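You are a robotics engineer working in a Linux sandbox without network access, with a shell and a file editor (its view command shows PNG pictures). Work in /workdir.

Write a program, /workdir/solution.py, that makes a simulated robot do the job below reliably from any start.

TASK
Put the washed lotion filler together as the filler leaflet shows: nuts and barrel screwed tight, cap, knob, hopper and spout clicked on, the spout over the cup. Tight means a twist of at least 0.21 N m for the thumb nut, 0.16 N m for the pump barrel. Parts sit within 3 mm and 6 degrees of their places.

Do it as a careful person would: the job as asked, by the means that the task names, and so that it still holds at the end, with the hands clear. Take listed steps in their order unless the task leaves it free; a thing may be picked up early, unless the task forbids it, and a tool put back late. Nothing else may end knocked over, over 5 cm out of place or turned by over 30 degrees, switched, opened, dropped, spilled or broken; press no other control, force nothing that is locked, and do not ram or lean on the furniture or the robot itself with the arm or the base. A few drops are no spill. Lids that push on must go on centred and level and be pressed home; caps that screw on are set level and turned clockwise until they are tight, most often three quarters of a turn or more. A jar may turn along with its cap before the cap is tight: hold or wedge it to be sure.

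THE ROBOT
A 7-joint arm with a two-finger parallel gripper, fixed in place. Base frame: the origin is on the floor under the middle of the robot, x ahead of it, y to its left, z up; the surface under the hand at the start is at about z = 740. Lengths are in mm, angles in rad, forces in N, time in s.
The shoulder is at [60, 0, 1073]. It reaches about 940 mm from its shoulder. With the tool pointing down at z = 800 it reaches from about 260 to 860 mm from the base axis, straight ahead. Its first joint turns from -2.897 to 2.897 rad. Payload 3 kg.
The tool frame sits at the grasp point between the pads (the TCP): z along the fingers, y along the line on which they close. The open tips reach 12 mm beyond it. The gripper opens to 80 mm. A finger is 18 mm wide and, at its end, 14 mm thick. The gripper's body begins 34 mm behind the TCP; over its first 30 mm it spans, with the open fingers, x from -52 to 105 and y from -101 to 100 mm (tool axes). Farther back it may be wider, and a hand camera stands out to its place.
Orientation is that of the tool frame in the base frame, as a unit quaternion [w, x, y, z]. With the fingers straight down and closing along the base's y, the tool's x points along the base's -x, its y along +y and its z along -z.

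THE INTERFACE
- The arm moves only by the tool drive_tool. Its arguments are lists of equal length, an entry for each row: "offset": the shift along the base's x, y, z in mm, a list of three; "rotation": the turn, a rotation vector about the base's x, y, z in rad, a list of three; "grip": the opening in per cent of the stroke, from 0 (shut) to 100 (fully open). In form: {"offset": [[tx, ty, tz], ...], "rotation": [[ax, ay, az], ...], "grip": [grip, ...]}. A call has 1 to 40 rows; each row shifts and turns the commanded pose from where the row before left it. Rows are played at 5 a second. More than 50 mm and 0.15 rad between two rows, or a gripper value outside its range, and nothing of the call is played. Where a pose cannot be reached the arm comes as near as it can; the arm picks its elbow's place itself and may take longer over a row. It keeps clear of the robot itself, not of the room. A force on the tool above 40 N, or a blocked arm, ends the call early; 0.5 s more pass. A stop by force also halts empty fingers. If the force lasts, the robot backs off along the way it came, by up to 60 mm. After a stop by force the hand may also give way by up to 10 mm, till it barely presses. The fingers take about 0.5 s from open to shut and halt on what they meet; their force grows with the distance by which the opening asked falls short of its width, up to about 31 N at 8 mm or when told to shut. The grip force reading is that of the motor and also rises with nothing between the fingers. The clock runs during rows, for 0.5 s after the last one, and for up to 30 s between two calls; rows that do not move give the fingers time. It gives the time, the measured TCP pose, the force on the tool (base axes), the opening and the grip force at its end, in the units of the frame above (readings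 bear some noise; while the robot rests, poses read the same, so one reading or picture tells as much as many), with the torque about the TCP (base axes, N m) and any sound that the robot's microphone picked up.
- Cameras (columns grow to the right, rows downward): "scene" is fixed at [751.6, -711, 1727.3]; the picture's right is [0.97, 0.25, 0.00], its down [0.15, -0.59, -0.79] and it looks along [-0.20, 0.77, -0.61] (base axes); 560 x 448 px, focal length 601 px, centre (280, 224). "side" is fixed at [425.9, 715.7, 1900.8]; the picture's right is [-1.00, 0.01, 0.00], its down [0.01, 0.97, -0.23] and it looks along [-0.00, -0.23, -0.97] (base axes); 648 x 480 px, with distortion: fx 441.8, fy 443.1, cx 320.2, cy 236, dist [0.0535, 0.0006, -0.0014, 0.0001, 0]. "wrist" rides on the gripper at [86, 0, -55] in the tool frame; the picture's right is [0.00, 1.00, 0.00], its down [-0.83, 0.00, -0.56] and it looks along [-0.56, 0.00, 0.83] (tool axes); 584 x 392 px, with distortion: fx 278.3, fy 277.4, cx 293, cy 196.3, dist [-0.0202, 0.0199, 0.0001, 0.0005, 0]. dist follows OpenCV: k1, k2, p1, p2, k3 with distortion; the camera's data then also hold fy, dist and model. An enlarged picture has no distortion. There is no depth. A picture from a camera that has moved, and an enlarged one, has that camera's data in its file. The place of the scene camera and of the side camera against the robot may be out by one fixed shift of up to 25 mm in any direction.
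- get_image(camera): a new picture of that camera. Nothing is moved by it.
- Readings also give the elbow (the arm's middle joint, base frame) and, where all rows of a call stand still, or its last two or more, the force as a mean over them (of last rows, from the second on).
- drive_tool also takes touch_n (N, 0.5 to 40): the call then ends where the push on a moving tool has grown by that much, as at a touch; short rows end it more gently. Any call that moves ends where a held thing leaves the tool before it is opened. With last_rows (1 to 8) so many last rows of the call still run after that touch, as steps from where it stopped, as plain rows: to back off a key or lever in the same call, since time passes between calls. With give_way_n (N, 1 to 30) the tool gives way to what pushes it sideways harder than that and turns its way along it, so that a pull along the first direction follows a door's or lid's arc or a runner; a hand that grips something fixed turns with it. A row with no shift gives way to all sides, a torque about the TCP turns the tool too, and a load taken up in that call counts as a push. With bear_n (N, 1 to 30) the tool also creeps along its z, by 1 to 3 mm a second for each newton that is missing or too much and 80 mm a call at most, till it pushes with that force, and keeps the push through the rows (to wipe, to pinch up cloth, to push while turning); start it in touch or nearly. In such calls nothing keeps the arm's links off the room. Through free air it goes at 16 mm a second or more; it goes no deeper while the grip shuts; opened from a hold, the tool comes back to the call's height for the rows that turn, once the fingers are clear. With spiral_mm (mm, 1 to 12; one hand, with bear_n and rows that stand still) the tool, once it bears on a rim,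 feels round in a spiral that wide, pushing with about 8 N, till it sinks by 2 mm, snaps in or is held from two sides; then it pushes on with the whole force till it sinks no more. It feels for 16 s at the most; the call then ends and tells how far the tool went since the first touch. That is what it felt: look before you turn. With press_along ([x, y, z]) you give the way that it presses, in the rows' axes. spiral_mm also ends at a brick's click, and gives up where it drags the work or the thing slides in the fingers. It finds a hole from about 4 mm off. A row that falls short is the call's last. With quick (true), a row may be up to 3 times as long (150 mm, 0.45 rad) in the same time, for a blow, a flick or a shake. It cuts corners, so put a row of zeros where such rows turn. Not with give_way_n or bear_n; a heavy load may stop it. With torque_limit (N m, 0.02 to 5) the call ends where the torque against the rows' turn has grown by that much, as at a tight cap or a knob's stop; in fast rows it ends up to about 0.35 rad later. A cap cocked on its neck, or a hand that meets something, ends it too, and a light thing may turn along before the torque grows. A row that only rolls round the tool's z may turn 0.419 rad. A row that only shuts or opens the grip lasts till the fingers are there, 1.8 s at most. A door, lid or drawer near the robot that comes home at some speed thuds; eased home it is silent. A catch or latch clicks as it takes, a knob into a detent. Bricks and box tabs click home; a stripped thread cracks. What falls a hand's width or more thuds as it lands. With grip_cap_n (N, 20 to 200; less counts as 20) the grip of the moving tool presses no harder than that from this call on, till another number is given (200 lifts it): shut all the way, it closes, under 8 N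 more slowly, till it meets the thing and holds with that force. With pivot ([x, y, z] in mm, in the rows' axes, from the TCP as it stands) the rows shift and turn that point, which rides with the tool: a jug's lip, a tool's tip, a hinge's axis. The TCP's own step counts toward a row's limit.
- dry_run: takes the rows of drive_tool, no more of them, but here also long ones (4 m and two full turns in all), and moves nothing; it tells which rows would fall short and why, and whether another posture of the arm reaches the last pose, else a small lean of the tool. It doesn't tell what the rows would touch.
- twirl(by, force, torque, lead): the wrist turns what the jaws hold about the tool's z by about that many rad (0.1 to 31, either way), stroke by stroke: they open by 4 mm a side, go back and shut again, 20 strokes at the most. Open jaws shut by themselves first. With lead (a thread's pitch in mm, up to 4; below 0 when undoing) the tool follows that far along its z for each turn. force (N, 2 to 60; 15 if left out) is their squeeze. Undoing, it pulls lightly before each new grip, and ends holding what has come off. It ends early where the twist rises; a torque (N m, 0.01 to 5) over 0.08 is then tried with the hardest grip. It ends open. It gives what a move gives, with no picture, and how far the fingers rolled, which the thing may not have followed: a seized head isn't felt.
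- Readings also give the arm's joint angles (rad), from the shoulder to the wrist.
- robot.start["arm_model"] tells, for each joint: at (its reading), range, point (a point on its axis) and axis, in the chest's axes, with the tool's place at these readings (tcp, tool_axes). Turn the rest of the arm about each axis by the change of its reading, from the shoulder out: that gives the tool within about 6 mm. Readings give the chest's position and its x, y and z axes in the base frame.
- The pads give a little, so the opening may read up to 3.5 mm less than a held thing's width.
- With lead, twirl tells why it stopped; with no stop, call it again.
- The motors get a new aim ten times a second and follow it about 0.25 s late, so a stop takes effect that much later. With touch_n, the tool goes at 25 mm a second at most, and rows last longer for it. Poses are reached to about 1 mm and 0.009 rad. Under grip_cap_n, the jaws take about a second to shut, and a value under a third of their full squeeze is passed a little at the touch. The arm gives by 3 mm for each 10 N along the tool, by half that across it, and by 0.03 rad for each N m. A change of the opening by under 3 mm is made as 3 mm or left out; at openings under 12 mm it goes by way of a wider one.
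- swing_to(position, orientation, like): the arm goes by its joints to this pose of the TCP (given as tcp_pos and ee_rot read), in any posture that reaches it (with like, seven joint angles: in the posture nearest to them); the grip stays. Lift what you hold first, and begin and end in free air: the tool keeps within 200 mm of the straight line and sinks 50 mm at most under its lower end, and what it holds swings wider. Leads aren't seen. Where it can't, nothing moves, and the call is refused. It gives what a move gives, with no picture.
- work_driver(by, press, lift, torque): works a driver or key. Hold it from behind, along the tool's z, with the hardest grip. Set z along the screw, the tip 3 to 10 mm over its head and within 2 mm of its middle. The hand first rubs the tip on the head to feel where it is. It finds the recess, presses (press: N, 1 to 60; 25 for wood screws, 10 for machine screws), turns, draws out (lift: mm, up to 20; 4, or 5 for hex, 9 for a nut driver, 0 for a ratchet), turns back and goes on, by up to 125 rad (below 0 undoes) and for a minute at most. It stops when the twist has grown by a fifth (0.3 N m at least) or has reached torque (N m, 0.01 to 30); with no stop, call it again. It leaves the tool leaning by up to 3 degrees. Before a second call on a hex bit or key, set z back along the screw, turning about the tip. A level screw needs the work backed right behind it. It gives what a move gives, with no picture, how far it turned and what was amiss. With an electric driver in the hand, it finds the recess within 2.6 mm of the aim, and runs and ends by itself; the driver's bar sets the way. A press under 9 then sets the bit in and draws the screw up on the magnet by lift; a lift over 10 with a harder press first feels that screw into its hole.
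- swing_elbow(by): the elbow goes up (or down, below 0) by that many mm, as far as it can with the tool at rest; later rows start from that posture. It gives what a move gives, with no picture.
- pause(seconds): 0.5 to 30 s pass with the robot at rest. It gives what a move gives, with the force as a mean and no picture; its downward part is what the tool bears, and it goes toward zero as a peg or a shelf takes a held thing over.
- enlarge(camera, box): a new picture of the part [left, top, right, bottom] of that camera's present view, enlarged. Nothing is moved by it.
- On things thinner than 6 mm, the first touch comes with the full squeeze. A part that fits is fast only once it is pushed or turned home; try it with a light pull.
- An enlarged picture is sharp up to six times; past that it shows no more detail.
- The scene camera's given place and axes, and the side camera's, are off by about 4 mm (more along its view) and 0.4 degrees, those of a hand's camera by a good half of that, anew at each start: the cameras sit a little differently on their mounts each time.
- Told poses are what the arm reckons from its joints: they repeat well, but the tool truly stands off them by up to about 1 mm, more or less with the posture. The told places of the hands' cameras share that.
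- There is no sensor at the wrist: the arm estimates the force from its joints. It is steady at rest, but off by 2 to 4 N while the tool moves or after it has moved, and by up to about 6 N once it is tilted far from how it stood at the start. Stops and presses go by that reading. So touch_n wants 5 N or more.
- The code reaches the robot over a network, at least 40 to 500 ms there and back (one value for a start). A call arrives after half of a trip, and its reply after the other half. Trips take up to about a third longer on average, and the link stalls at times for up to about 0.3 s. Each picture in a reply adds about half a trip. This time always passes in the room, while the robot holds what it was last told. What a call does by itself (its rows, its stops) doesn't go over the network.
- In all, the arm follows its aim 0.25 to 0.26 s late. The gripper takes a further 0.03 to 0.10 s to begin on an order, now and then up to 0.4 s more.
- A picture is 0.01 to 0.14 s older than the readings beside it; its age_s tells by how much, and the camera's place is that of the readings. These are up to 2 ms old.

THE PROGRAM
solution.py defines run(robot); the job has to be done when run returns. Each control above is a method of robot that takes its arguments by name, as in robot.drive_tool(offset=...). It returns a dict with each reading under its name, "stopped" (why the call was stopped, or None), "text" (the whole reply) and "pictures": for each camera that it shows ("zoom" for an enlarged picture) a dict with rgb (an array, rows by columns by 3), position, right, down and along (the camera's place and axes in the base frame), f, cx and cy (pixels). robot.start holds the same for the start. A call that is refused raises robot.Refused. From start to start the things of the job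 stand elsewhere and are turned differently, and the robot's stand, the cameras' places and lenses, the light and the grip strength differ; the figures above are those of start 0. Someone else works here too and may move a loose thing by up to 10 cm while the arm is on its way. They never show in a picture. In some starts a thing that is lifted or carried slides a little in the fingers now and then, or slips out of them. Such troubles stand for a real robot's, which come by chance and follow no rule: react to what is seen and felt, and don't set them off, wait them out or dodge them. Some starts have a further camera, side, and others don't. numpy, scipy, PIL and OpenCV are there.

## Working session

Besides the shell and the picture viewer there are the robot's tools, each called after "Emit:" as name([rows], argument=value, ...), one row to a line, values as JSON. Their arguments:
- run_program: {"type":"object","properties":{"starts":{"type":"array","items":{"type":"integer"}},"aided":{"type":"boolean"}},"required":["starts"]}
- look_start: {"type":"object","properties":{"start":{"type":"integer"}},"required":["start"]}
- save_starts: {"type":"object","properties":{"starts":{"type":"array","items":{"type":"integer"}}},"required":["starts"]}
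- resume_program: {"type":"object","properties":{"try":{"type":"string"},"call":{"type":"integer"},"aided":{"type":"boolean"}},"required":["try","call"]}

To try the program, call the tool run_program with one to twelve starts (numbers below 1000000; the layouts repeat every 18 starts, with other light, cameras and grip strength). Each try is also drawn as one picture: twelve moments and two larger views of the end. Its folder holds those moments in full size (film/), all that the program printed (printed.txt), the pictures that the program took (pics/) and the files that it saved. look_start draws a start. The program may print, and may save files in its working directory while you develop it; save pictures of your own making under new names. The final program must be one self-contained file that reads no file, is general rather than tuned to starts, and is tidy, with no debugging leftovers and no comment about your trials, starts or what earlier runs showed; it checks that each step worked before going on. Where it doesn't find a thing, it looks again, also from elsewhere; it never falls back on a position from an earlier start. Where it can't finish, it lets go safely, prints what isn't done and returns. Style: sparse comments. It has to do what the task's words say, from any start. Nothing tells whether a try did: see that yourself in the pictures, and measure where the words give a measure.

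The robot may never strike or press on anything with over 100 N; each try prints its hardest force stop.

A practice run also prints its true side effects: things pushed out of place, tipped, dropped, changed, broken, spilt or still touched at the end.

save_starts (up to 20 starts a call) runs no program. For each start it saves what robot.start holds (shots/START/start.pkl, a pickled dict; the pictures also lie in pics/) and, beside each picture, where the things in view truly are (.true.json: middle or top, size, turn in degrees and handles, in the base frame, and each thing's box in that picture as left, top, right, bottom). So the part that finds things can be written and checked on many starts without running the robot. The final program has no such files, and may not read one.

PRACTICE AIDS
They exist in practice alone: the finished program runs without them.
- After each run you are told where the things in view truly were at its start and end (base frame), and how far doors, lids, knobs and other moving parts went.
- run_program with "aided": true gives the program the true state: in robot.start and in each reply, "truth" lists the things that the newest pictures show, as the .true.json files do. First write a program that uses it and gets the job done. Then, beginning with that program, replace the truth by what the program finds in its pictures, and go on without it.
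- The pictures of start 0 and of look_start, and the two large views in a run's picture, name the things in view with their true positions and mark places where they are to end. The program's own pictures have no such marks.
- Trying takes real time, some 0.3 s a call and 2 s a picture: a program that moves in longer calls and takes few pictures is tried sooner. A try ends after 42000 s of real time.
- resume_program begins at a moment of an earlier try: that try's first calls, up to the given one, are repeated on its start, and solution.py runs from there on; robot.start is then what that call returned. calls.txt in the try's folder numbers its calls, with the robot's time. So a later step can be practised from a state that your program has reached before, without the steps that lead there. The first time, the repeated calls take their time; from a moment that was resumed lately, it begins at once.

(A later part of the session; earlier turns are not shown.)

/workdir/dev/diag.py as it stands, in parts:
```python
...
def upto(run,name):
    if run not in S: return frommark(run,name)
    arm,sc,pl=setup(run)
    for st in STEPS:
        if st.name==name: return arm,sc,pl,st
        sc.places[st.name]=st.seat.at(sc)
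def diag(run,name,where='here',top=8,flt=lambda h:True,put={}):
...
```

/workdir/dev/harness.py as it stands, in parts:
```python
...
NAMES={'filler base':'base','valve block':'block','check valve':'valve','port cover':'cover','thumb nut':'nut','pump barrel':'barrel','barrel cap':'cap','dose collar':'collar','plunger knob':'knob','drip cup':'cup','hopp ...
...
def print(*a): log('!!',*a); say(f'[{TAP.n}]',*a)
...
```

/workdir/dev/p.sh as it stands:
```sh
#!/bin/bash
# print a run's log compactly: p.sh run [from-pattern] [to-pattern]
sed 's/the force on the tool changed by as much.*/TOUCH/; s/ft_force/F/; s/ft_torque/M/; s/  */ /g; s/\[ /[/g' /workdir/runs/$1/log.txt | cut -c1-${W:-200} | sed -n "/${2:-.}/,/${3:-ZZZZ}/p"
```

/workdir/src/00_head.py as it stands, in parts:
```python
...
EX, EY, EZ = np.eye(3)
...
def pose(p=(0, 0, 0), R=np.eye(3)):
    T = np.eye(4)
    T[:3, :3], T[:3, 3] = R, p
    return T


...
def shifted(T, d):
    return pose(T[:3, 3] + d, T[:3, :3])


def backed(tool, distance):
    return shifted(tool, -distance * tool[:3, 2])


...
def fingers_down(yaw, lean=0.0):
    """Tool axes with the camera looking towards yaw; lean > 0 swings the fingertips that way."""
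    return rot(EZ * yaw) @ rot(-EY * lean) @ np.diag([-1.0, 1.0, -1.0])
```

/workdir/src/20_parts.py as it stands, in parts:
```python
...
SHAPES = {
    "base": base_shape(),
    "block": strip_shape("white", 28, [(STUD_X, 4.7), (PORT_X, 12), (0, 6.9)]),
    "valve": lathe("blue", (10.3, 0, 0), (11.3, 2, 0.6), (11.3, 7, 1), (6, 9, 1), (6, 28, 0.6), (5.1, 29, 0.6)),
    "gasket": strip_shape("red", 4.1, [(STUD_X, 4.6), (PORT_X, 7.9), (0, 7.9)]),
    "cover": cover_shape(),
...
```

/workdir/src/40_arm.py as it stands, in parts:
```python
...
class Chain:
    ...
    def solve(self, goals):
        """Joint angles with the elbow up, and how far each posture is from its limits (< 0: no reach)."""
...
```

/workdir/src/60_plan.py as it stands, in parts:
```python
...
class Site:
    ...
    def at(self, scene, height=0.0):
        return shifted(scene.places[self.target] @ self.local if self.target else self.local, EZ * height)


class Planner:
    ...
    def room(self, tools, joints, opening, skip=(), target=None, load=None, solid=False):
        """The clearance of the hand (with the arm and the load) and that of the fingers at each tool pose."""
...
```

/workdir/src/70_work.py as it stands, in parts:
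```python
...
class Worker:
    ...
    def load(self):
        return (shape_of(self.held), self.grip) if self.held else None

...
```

View /tmp/f.png

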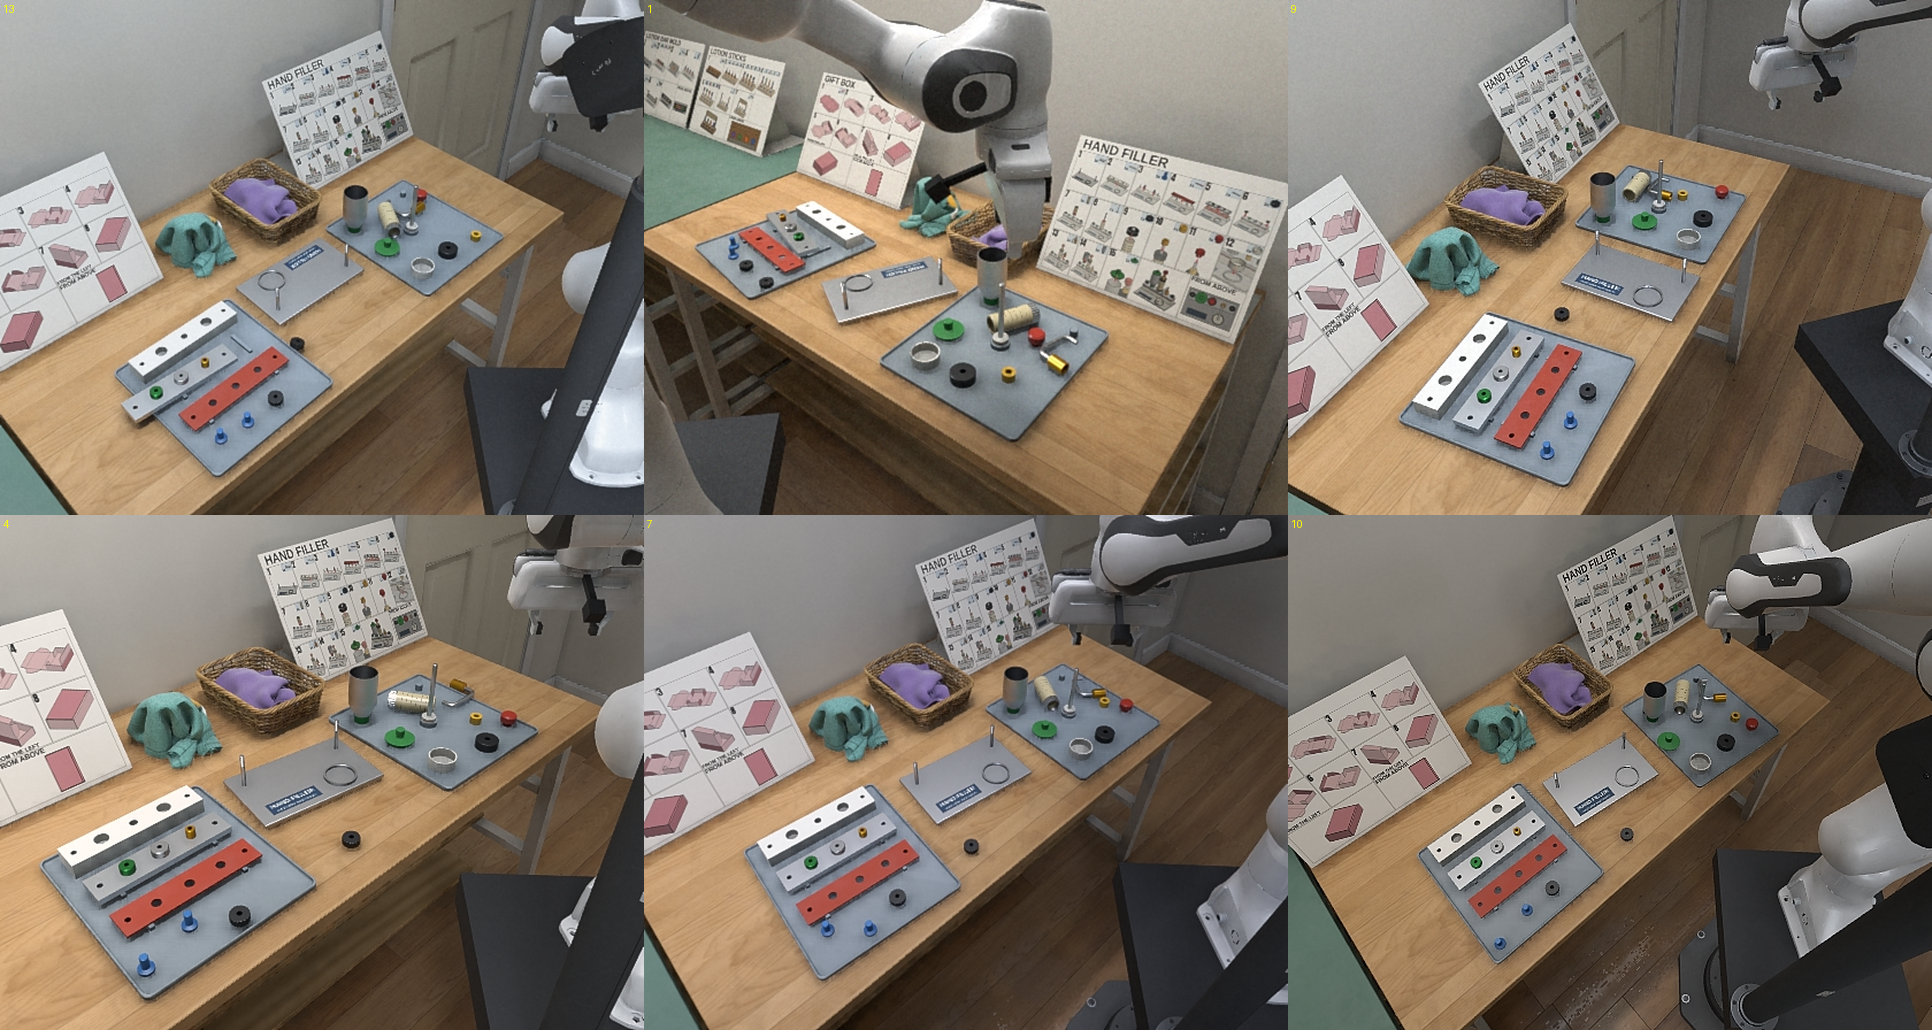

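```bash
cd /workdir && cat > /tmp/t.py <<'EOF'
exec(open('/workdir/dev/diag.py').read())
arm,sc,pl,st=upto('024_start31','cup')
T=st.seat.at(sc); fence=sc.fence.copy()
for lean in (-.8,-.6,-.45,-.3,0,.15,.3,.45,.6):
  rows=[]
  for yaw in np.arange(48)*np.pi/24:
    tips=12*np.cos(lean)+9*abs(np.sin(lean))
    t=pose(T[:3,3]+EZ*(7+tips),fingers_down(yaw,lean)); way=np.array([t,shifted(t,EZ*24),backed(t,40),backed(t,75)]); q,r=arm.chain.solve(way)
    if r.min()<0: continue
    sc.fence=fence[:0]; a=pl.room(way,q,59,['cup'],'base')[0].min(); sc.fence=fence; b=pl.room(way,q,59,['cup'],'base')[0].min()
    rows.append((round(b),round(a),round(np.degrees(yaw)),round(r.min(),2)))
  print(lean,sorted(rows)[::-1][:3],'| nofence',sorted(rows,key=lambda r:-r[1])[:2])
import json
for s in range(18):
    out={}
    for f in glob.glob(f'/workdir/shots/{s}/pics/*.true.json'):
        d=json.load(open(f)); d=d if isinstance(d,list) else d.get('things',d)
        for t in d:
            if t['name'] not in NAMES and t['name'] not in SHAPES: out[t['name']]=(t['centre'],t['size'],t['yaw'])
    if out: print(s,out)
EOF
python3 /tmp/t.py 2>&1 | cut -c1-260
```

```text
-0.8 [(-6, -6, 352, np.float64(0.08)), (-8, -8, 345, np.float64(0.45)), (-9, -9, 338, np.float64(0.66))] | nofence [(-6, -6, 352, np.float64(0.08)), (-8, -8, 345, np.float64(0.45))]
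-0.6 [(-8, -8, 352, np.float64(0.51)), (-8, -8, 165, np.float64(0.83)), (-8, -8, 158, np.float64(0.81))] | nofence [(-10, 2, 0, np.float64(0.31)), (-8, -8, 150, np.float64(0.77))]
-0.45 [(2, 2, 22, np.float64(0.14)), (-2, -2, 15, np.float64(0.33)), (-6, -6, 142, np.float64(0.78))] | nofence [(2, 2, 22, np.float64(0.14)), (-2, -2, 15, np.float64(0.33))]
-0.3 [(0, 0, 52, np.float64(0.43)), (-3, -3, 60, np.float64(0.42)), (-3, -3, 45, np.float64(0.46))] | nofence [(0, 0, 52, np.float64(0.43)), (-3, -3, 45, np.float64(0.46))]
0 [(-40, -40, 352, np.float64(0.85)), (-40, -40, 345, np.float64(0.74)), (-40, -40, 338, np.float64(0.61))] | nofence [(-40, -40, 0, np.float64(0.85)), (-40, -40, 7, np.float64(0.85))]
0.15 [(-19, -19, 270, np.float64(0.07)), (-19, -19, 262, np.float64(0.19)), (-20, -20, 255, np.float64(0.3))] | nofence [(-19, -19, 262, np.float64(0.19)), (-19, -19, 270, np.float64(0.07))]
0.3 [(2, 2, 240, np.float64(0.42)), (0, 0, 232, np.float64(0.43)), (-3, -3, 225, np.float64(0.45))] | nofence [(-6, 6, 262, np.float64(0.21)), (-7, 5, 255, np.float64(0.31))]
0.45 [(-5, -2, 195, np.float64(0.32)), (-6, 2, 202, np.float64(0.14)), (-7, -7, 188, np.float64(0.46))] | nofence [(-6, 2, 202, np.float64(0.14)), (-5, -2, 195, np.float64(0.32))]
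0.6 [(-7, 2, 180, np.float64(0.31)), (-8, -8, 345, np.float64(0.06)), (-9, -9, 352, np.float64(0.11))] | nofence [(-7, 2, 180, np.float64(0.31)), (-10, -8, 172, np.float64(0.51))]
```

```bash
cd /workdir && W=170 dev/p.sh 029_start20 "mark spout" "mark hopper" | grep -v "travel\|trim\|chest\|joints allow" | tail -22; W=170 dev/p.sh 029_start20 "mark nut 2" "fingers met" | tail -6;  W=170 dev/p.sh 029_start21 "mark block" "mark valve 1" | grep -v "travel\|chest\|joints allow" | tail -16; for r in 029_start18 029_start20; do dev/p.sh $r "mark lid" | grep "sink\|press\|confirm\|truth"; done
```

```text
[690 1799s] plan spout merit 0.28 seat (array([0., -50., 59.]), 0.25, 12)
[693 1809s] sight spout [402.9 381.83 796.43] z[2.3 -4.19 99.89] yaw101.5 moved [-0.13 2.7 0.11] score 0.52 seen 1.00
[693 1809s] !! spout: the spout is not where it was
[722 1852s] survey: stray [] missing []
[725 1863s] plan spout merit 0.29 seat (array([0., -50., 59.]), 0.25, 12)
[728 1878s] sight spout [403.16 380.35 795.18] z[2.93 2.02 99.94] yaw105.0 moved [0.7 0.67 -0.7 ] score 0.79 seen 1.00
[730 1881s] sight spout [401.86 379.88 795.32] z[7.22 3.07 99.69] yaw104.9 moved [-1.3 -0.46 0.14] score 0.77 seen 1.00
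[733 1887s] gripped spout 8.6 33.4 off [0.35 0.18 -1.32] [2.39 0.93 2.12]
[735 1889s] in hand spout [0.11 0.02 0.37] [-0.49 -0.27 -0.5 ] score 0.93 seen 0.88
[743 1912s] target cover [27. -29. 20.] [-22. -21. 20.] moved [0.55 -0.5 -0.53] yaw -46.55 score 0.84 seen 0.22
[747 1920s] in hand spout [-0.03 -0.14 0.33] [0.59 0.57 0.1 ] score 0.87 seen 0.88
[752 1928s] > drive_tool {'touch_n': 7} | F: [1.0, 0.1, 1.2] opening: 8.2 stopped in row 5: TOUCH
[752 1928s] sink gap 0.25 off [-0.29 0.15] [1. 0.1 1.2]
[756 1934s] confirm spout [-0.08 0.04 0.43] [3.65 -0.49 0.13] score 0.83 seen 1.00
[756 1934s] truth spout [376.0, 354.0, 826.0] [788.0, 864.0] yaw -46.0 tilt 5 
[764 1958s] > drive_tool {'touch_n': 6} | F: [2.4, 0.3, 2.3] opening: 12.3 stopped in row 4: TOUCH
[764 1958s] tips touch 4.9 [-0.73 -0.19 -0.66]
[770 1966s] > drive_tool {} | F: [2.8, 0.2, 16.0] mean force: [2.75, 0.27, 15.83] opening: 12.3 heard: snap
[770 1966s] pressed 1.2 [0.33 -0.16 13.85] 'snap'
[773 1970s] confirm spout [-1.48 -0.28 0.64] [0.37 -0.22 -0.22] score 0.64 seen 1.00
[773 1970s] truth spout [376.0, 357.0, 827.0] [793.0, 861.0] yaw -50.0 tilt 0 
[773 1970s] == mark hopper cpu 105
[273 711s] travel [215.05 497.07 831.76] top 1080 miss [1.6 0.52] dq 0.01
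[274 711s] sight nut 2 [203.57 494.53 741.05] z[25.62 -23.98 93.64] yaw-146.5 moved [0.89 2.6 -0.27] score 0.90 seen 1.00
[276 714s] sight nut 2 [204.6 494.25 741.92] z[22.7 -24.52 94.25] yaw-147.0 moved [1.03 -0.28 0.87] score 0.86 seen 1.00
[277 717s] trim [-0.15 0.07 0.02] [-2.93 1.53 0.31]
[278 719s] > drive_tool {'touch_n': 10} | F: [0.8, -0.7, 3.6] opening: 40.9 stopped in row 6: TOUCH
[280 723s] !! nut 2: the fingers met something beside the nut 2
[46 96s] gripped block 50.0 26.9 off [0.32 0.27 1.84] [-1.42 0.05 1.44]
[48 98s] in hand block [-0.25 0.01 -0.27] [-0.05 0.36 0.18] score 0.97 seen 0.43
[55 108s] target base [69. 31. 20.] [-25. -72. 20.] moved [-0.9 1.46 -0.07] yaw -42.82 score 0.67 seen 0.35
[59 113s] in hand block [0.02 -0. -0.02] [0.02 -0.06 -0.02] score 0.97 seen 0.43
[60 114s] trim [0.55 -0.54 0. ] [-2.04 1.89 -0.29]
[61 116s] trim [-0.35 -0.44 0. ] [-0.14 0.13 -2.89]
[62 117s] trim [0.15 -0.24 0. ] [0.93 -0.86 -2.89]
[63 120s] > drive_tool {'touch_n': 7} | F: [-1.0, 2.1, -3.2] opening: 50.0 stopped in row 8: TOUCH
[63 120s] sink gap 43.04 off [-0.46 0.5 ] [-1. 2.1 -3.2]
[64 121s] > drive_tool {'touch_n': 12} | F: [-0.5, 1.1, 0.6] opening: 50.0 stopped in row 3: TOUCH
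[64 121s] sink gap 41.54 off [-0.08 0.66] [-0.5 1.1 0.6]
[65 126s] > drive_tool {'bear_n': 9, 'spiral_mm': 3} | F: [-0.8, 0.5, -1.2] mean force: [-0.63, 0.83, 1.54] opening: 50.0 the tool went since the first touch: [0.0, 0.9, 
[66 128s] sink gap -0.66 off [-0.18 1.86] [-2.9 -1.6 4. ]
[70 133s] confirm block [-0.72 1.13 -0.29] [-0.17 -0.4 0.41] score 0.97 seen 0.71
[70 133s] truth block [433.0, 506.0, 765.0] [751.0, 779.0] yaw -42.0 tilt 0 
[70 133s] == mark valve 1 cpu 20
[756 1804s] sink gap 0.41 off [-0.16 0.42] [0.3 1.4 2.4]
[763 1812s] pressed 0.1 [1.04 1.11 12.78] ''
[768 1818s] confirm lid [-0.33 0.25 -0.27] [0. 0.07 -0. ] score 0.81 seen 0.98
[768 1818s] truth lid [352.0, 518.0, 911.0] [896.0, 926.0] yaw -96.0 tilt 0 
[839 2106s] sink gap -0.14 off [-0.05 0.03] [0.6 -0.7 4.4]
[846 2116s] pressed 0.1 [-1.14 -1.27 14.02] ''
[851 2124s] confirm lid [0.09 -0.02 -0.52] [-0.05 0.14 -0. ] score 0.83 seen 0.96
[851 2124s] truth lid [328.0, 459.0, 911.0] [896.0, 926.0] yaw -107.0 tilt 0 
```

```bash
cd /workdir && ls && wc -l src/* && cat src/00_head.py src/10_shape.py src/20_parts.py
```

```text
dev
mont.py
old
pics
runs
shots
solution.py
src
start0
tab.py
   97 src/00_head.py
  147 src/10_shape.py
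  128 src/20_parts.py
  195 src/30_fit.py
  111 src/35_find.py
  209 src/40_arm.py
  140 src/50_scene.py
  267 src/60_plan.py
  344 src/70_work.py
  150 src/80_job.py
 1788 total
"""Assemble the hand lotion filler in the order of its leaflet.

Every part is found by fitting its known shape to pictures of the wrist camera, gripped where
a model of the hand and arm has room, measured again in the fingers, and set down by feel.
"""
import copy
import functools
import itertools

import cv2
import numpy as np
from scipy.spatial import ConvexHull, cKDTree
from scipy.spatial.transform import Rotation

TABLE = 740.0
TRAY = TABLE + 5.0
EX, EY, EZ = np.eye(3)


class Failed(Exception):
    """A step did not work out."""


# ---------------------------------------------------------------- geometry

def unit(v):
    v = np.asarray(v, float)
    return v / np.maximum(np.linalg.norm(v, axis=-1, keepdims=True), 1e-12)


def rot(v):
    return Rotation.from_rotvec(np.asarray(v, float)).as_matrix()


def rotvec(R):
    return Rotation.from_matrix(R).as_rotvec()


def pose(p=(0, 0, 0), R=np.eye(3)):
    T = np.eye(4)
    T[:3, :3], T[:3, 3] = R, p
    return T


def inv(T):
    return pose(-T[:3, :3].T @ T[:3, 3], T[:3, :3].T)


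def apply(T, points):
    return np.asarray(points, float) @ T[:3, :3].T + T[:3, 3]


def shifted(T, d):
    return pose(T[:3, 3] + d, T[:3, :3])


def backed(tool, distance):
    return shifted(tool, -distance * tool[:3, 2])


def turned(T, w, about=None):
    """T turned by the rotation vector w about a point (its own origin by default)."""
    c = T[:3, 3] if about is None else np.asarray(about, float)
    R = rot(w)
    return pose(c + R @ (T[:3, 3] - c), R @ T[:3, :3])


def heading(angle):
    return np.array([np.cos(angle), np.sin(angle), 0.0])


def bearing(v):
    return float(np.arctan2(v[1], v[0]))


def wrap(angle):
    return (angle + np.pi) % (2 * np.pi) - np.pi


def angle_between(a, b):
    return float(np.arctan2(np.linalg.norm(np.cross(a, b)), np.dot(a, b)))


def swing(a, b):
    """The shortest rotation vector that takes direction a to direction b."""
    return unit(np.cross(a, b)) * angle_between(a, b)


def across(axis):
    u = unit(np.cross(axis, EX if abs(axis[0]) < 0.9 else EY))
    return u, np.cross(axis, u)


def fingers_down(yaw, lean=0.0):
    """Tool axes with the camera looking towards yaw; lean > 0 swings the fingertips that way."""
    return rot(EZ * yaw) @ rot(-EY * lean) @ np.diag([-1.0, 1.0, -1.0])

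# ---------------------------------------------------------------- shapes

SIDES = 20


class Shape:
    """A part as convex solids (for hiding and clearance) and as edges (for fitting).

    An edge of negative weight is the bright streak by which a polished tube shows from afar.
    """

    def __init__(self, tint="grey"):
        self.tint, self.tints, self.bore = tint, [], 0.0
        self.faces = np.zeros((0, SIDES + 2, 4))
        self.skin = np.zeros((0, 3))
        self.edges = np.zeros((0, 7))
        self.limbs = []

    def paint(self, tint):
        self.tint = tint
        return self

    def _solid(self, normals, through, skin):
        self.tints.append(self.tint)
        planes = np.c_[normals, -np.sum(normals * through, axis=1)]
        self.faces = np.concatenate([self.faces, np.resize(planes, (1, SIDES + 2, 4))])
        self.skin = np.concatenate([self.skin, skin])
        return self

    def line(self, a, b, weight=1.0, step=3.0):
        a, b = np.asarray(a, float), np.asarray(b, float)
        n = int(np.clip(np.linalg.norm(b - a) / step + 0.37, 3, 36))
        t = (np.arange(n)[:, None] + 0.5) / n
        rows = np.c_[a + t * (b - a), np.tile(unit(b - a), (n, 1)), np.full(n, weight)]
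        self.edges = np.concatenate([self.edges, rows])
        return self

    def ring(self, centre, r, axis=EZ, weight=1.0):
        u, v = across(axis)
        n = 20 if r < 6.7 else 32 if r < 13.3 else 48
        t = np.arange(n)[:, None] * 2 * np.pi / n
        rows = np.c_[centre + r * (np.cos(t) * u + np.sin(t) * v), np.cos(t) * v - np.sin(t) * u, np.full(n, weight)]
        self.edges = np.concatenate([self.edges, rows])
        return self

    def outline(self, corners, weight=1.0):
        for a, b in zip(corners, corners[1:] + corners[:1]):
            self.line(a, b, weight)
        return self

    def cone(self, a, b, ra, rb, weight=1.0):
        a, b = np.asarray(a, float), np.asarray(b, float)
        axis, length = unit(b - a), np.linalg.norm(b - a)
        u, v = across(axis)
        t = np.arange(SIDES)[:, None] * 2 * np.pi / SIDES
        out = np.cos(t) * u + np.sin(t) * v
        normals = np.vstack([unit(out * length + axis * (ra - rb)), -axis, axis])
        through = np.vstack([a + out * ra * np.cos(np.pi / SIDES), a, b])
        skin = [a + s * (b - a) + out[::1 if ra + rb > 13 else 2] * (ra + s * (rb - ra))
                for s in np.linspace(0, 1, int(length / 7) + 2)]
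        if weight and length > 2.2:
            self.limbs.append((a, b, ra, rb, weight))
        return self._solid(normals, through, np.vstack(skin + [a, b]))

    def box(self, low, high, T=np.eye(4), weight=0.0):
        low, high = np.asarray(low, float), np.asarray(high, float)
        axes = [np.linspace(a, b, int((b - a) / 8) + 2) for a, b in zip(low, high)]
        grid = np.stack(np.meshgrid(*axes, indexing="ij"), -1).reshape(-1, 3)
        grid = grid[np.any((grid == low) | (grid == high), axis=1)]
        if weight:
            corners = [(low[0], low[1]), (high[0], low[1]), (high[0], high[1]), (low[0], high[1])]
            self.outline([(x, y, high[2]) for x, y in corners], weight)
            self.outline([(x, y, low[2]) for x, y in corners], weight * 0.3)
            if high[2] - low[2] > 12:
                for x, y in corners:
                    self.line((x, y, low[2]), (x, y, high[2]), weight)
        normals = np.vstack([-np.eye(3), np.eye(3)]) @ T[:3, :3].T
        return self._solid(normals, apply(T, [low] * 3 + [high] * 3), apply(T, grid))

    def lathe(self, profile, at=(0, 0), limbs=1.0):
        """A body of revolution from rows of (radius, height, weight of the ring there)."""
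        for (r0, z0, _), (r1, z1, _) in zip(profile, profile[1:]):
            if z1 > z0:
                self.cone((*at, z0), (*at, z1), r0, r1, limbs)
        for r, z, weight in profile:
            if weight:
                self.ring(np.array([*at, z]), r, weight=weight)
        return self

    def contour(self, eye):
        """Edge points, tangents and weights, with the outlines of round sides seen from eye."""
        sides = Shape()
        for a, b, ra, rb, weight in self.limbs:
            axis, length = unit(b - a), np.linalg.norm(b - a)
            h = (eye - a) @ axis
            out = eye - a - h * axis
            c = (ra + (rb - ra) * h / length) / max(np.linalg.norm(out), 1e-6)
            if abs(c) < 0.98:
                out = unit(out)
                side = np.sqrt(1 - c * c) * np.cross(axis, out)
                streak = weight < 0 and np.linalg.norm(eye - a) > 260
                for d in (c * out + side, c * out - side):
                    sides.line(a + ra * d, b + rb * d, weight if weight > 0 else 0.2 if streak else 0.7, step=2.0)
                if streak:
                    sides.line(a + ra * out, b + rb * out, weight, step=2.0)
        return np.concatenate([self.edges, sides.edges])

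    def crossings(self, points, eye, grow=-0.25):
        """For each solid, the share of each point's way to eye at which it leaves the solid, or 0."""
        shares = np.zeros((len(self.faces), len(points)))
        for k, planes in enumerate(self.faces):
            at = points @ planes[:, :3].T + planes[:, 3] - grow
            end = planes[:, :3] @ eye + planes[:, 3] - grow
            t = at / np.where(at == end, 1e-9, at - end)
            enter = np.where(at > 0, np.where(end > 0, 2.0, t), 0.0).max(axis=1)
            leave = np.where((at <= 0) & (end > 0), t, 1.0).min(axis=1)
            shares[k] = leave * (enter < leave)
        return shares

    def hides(self, points, eye, grow=-0.25):
        return self.crossings(points, eye, grow).any(axis=0)

    def hull(self):
        return ConvexHull(self.skin).equations

    def middle(self):
        return (self.skin.min(axis=0) + self.skin.max(axis=0)) / 2

    def balance(self):
        return self.skin.mean(axis=0)

    def rested(self, T, floor):
        """The pose T tipped onto the side that is under its middle, and set down at the height floor."""
        normals = self.hull[:, :3]
        side = normals[np.argmax(normals @ T[2, :3] / (normals @ self.balance + self.hull[:, 3]))]
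        T = turned(T, swing(T[:3, :3] @ side, -EZ), apply(T, self.middle))
        return shifted(T, EZ * (floor - apply(T, self.skin)[:, 2].min()))

    def distance(self, points):
        """A lower bound on each point's distance from the shape, below zero inside it."""
        flat = self.faces.reshape(-1, 4).astype(np.float32)
        d = flat[:, :3] @ np.asarray(points, np.float32).T + flat[:, 3:]
        return d.reshape(len(self.faces), SIDES + 2, -1).max(axis=1).min(axis=0)

# ---------------------------------------------------------------- the parts (mm; origin under the middle, z up)

STUD_X, PORT_X, ROW_Y = 100.0, 55.0, 40.0
RING = np.array([55.0, -35.0])
PLATE = 11.0


def base_shape():
    s = Shape("white").box([-125, -75, 0], [125, 75, 9.4])
    s.outline([(-124.4, -74.4, 9.7), (124.4, -74.4, 9.7), (124.4, 74.4, 9.7), (-124.4, 74.4, 9.7)], 0.4)
    s.outline([(-100, -60, 11.1), (0, -60, 11.1), (0, -30, 11.1), (-100, -30, 11.1)])
    for x in (-STUD_X, STUD_X):
        s.lathe([(4, 10, 0), (4, 73.5, 0.3), (2.75, 75, 0.6)], (x, ROW_Y))
    return s.ring(np.array([*RING, 14.0]), 27.5, weight=0.2).ring(np.array([*RING, 14.0]), 30, weight=0.2)


def strip_shape(tint, height, holes):
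    s = Shape(tint).box([-115, -25, 0], [115, 25, height], weight=1.0)
    for x, r in holes:
        for side in {x, -x}:
            s.ring(np.array([side, 0, height]), r)
    return s


def cover_shape():
    s = strip_shape("white", 10.4, [(STUD_X, 4.6)])
    for tint, x, r, top in (("green", -PORT_X, 12, 22.5), ("grey", 0, 14.1, 22.5), ("gold", PORT_X, 8, 26.5)):
        s.paint(tint).lathe([(r, 10.4, 0.5), (r, top - 1.2, 0.3), (r - 1, top, 0.3), (3.7, top, 1)], (x, 0))
    return s


def barrel_shape():
    s = Shape().lathe([(18.7, 0, 1), (18.7, 16, 0)])
    s.bore = 16.3
    s.paint("cream").lathe([(19, 16, 1), (19, 94.3, 0.7), (15.7, 95, 0.3), (14.4, 93.8, 0.5)])
    for z in range(28, 79, 10):
        s.ring(EZ * z, 19.05, weight=0.4)
    return s.ring(np.zeros(3), 15.2, weight=0.5)


def spout_shape():
    s = Shape("brass").lathe([(12, 0, 1), (12, 30.1, 1), (4.8, 34.6, 0.3)], limbs=1.5)
    s.balance = np.array([0, -14, 25.0])
    s.ring(np.zeros(3), 8.6, weight=0.4).paint("grey")
    quarter = np.linspace(0, np.pi / 2, 4)
    path = [(0, 0, 34.6)] + [(0, 12.5 * (np.cos(t) - 1), 49.6 + 12.5 * np.sin(t)) for t in quarter]
    path += [(0, -62.5 - 12.5 * np.sin(t), 49.6 + 12.5 * np.cos(t)) for t in quarter] + [(0, -75, 36)]
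    for a, b in zip(path, path[1:]):
        s.cone(a, b, 4.5, 4.5, -1.5)
    return s.ring(np.array([0, -75, 36.0]), 4.5)


def tray_shape():
    s = Shape().box([-142, -157, -2], [142, 157, 3])
    s.skin = s.skin[:0]
    for side in (1, -1):
        T = pose(R=np.diag([side, side, 1.0]))
        s.box([142, -160, 8.5], [145, 160, 9], T).box([-145, 157, 8.5], [145, 160, 9], T)
        for x, y in ((144.6, 159.5), (141.7, 156.6)):
            s.line((side * x, -148, 9.3), (side * x, 148, 9.3)).line((-133, side * y, 9.3), (133, side * y, 9.3))
    return s


def rack_shape():
    """The pegs and the piston's socket on one of the trays."""
    s = Shape()
    for at, r, top in (((92, 114), 7.5, 19), ((-92, 110), 11, 18), ((0, 10), 17, 13)):
        s.lathe([(r, 5, 0), (r, top, 1)], at)
    return s


def lathe(tint, *profile):
    return Shape(tint).lathe(profile)


SHAPES = {
    "base": base_shape(),
    "block": strip_shape("white", 28, [(STUD_X, 4.7), (PORT_X, 12), (0, 6.9)]),
    "valve": lathe("blue", (10.3, 0, 0), (11.3, 2, 0.6), (11.3, 7, 1), (6, 9, 1), (6, 28, 0.6), (5.1, 29, 0.6)),
    "gasket": strip_shape("red", 4.1, [(STUD_X, 4.6), (PORT_X, 7.9), (0, 7.9)]),
    "cover": cover_shape(),
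    "nut": lathe("black", (10, 0, 0), (10, 5, 0), (14.7, 5.3, 0.3), (14.7, 16, 0.3), (14.25, 17, 0.8), (4.4, 17, 1.5)),
    "barrel": barrel_shape(),
    "piston": lathe("grey", (14, 0, 0.3), (14, 18.7, 1), (5, 18.7, 0.3), (5, 133.8, 0.5), (3.8, 135, 1)),
    "cap": lathe("black", (22.5, 0, 1), (22.5, 17, 0.6), (21.6, 18, 0.6), (5.75, 18, 1.5)),
    "collar": lathe("gold", (12, 0, 1), (12, 16.1, 1), (6.35, 16.1, 1)),
    "knob": lathe("red", (10, 0, 0.2), (10, 11.4, 0), (16, 11.4, 1), (16, 23.4, 1), (13.25, 27, 1)),
    "cup": lathe("grey", (25.5, 0, 1), (25.9, 22, 1), (23.8, 22, 1)),
    "spout": spout_shape(),
    "hopper": lathe("green", (16, 0, 1), (16, 16, 0)).paint("grey").lathe([(16, 16, 1), (29, 42, 0), (29, 110, 0.4), (27.8, 110, 1.6)]),
    "lid": lathe("green", (27, 0, 0), (27, 7, 0), (29.5, 7, 0.5), (29.5, 10.3, 1), (9, 14, 0.6), (9, 29, 0.6), (8, 30, 0.6)),
    "tray": tray_shape(),
    "rack": rack_shape(),
    "rails": Shape().box([-88, -82, 5], [-76, 82, 13]).box([76, -82, 5], [88, 82, 13]),
}
STRIPS = ("block", "gasket", "cover")
FIXTURES = ("tray 1", "tray 2", "rack", "rails")
# How many turns about its axis leave a part looking the same; the round ones are tried in 24.
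SYMMETRY = {**dict.fromkeys(SHAPES, 24), "base": 1, "cover": 1, "spout": 1, "block": 2, "gasket": 2, "tray": 2}

# The hand in tool axes: low corner, high corner, pitch about the box's middle.
HAND = [((-21, -102, -52), (21, 102, -35), 0), ((-25, -103, -70), (25, 103, -52), 0),
        ((-29, -103, -88), (29, 103, -70), 0), ((-32, -103, -127), (32, 103, -88), 0),
        ((-44, -44, -165), (44, 44, -102), 0), ((-32, -105, -150), (32, 105, -100), 0),
        ((-53, -17, -89), (-25, 17, -46), 0), ((81, -13, -79), (107, 13, -53), -0.6),
        ((27, -6, -87), (93, 6, -75), -0.44)]
FINGER = [((-9, 0, -7), (9, 14.5, 12)), ((-10.5, 7, -13), (10.5, 19, -5)),
          ((-10.5, 10, -22), (10.5, 25, -13)), ((-10.5, 1, -40), (10.5, 27, -22))]


@functools.lru_cache(None)
def finger_shape(opening):
    s = Shape()
    for side in (1, -1):
        for low, high in FINGER:
            s.box(low, high, pose([0, side * opening / 2, 0], np.diag([side, side, 1.0])))
    return s


def pad_shape(opening):
    """The edges of the finger pads that the wrist camera sees."""
    s = Shape()
    for side in (1, -1):
        for a, b in (((8.5, 9.4, -5.8), (8.5, 9.4, 7.7)), ((8.5, 3, 8.7), (8.5, 12, 8.7)),
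                     ((-8.5, 3, -6.8), (-8.5, 7, -6.8)), ((7.5, 8.05, -6.8), (-7.5, 8.05, -6.8))):
            s.line(*(np.array([x, side * (opening / 2 + y), z + 1.3]) for x, y, z in (a, b)), step=0.7)
    return s
```

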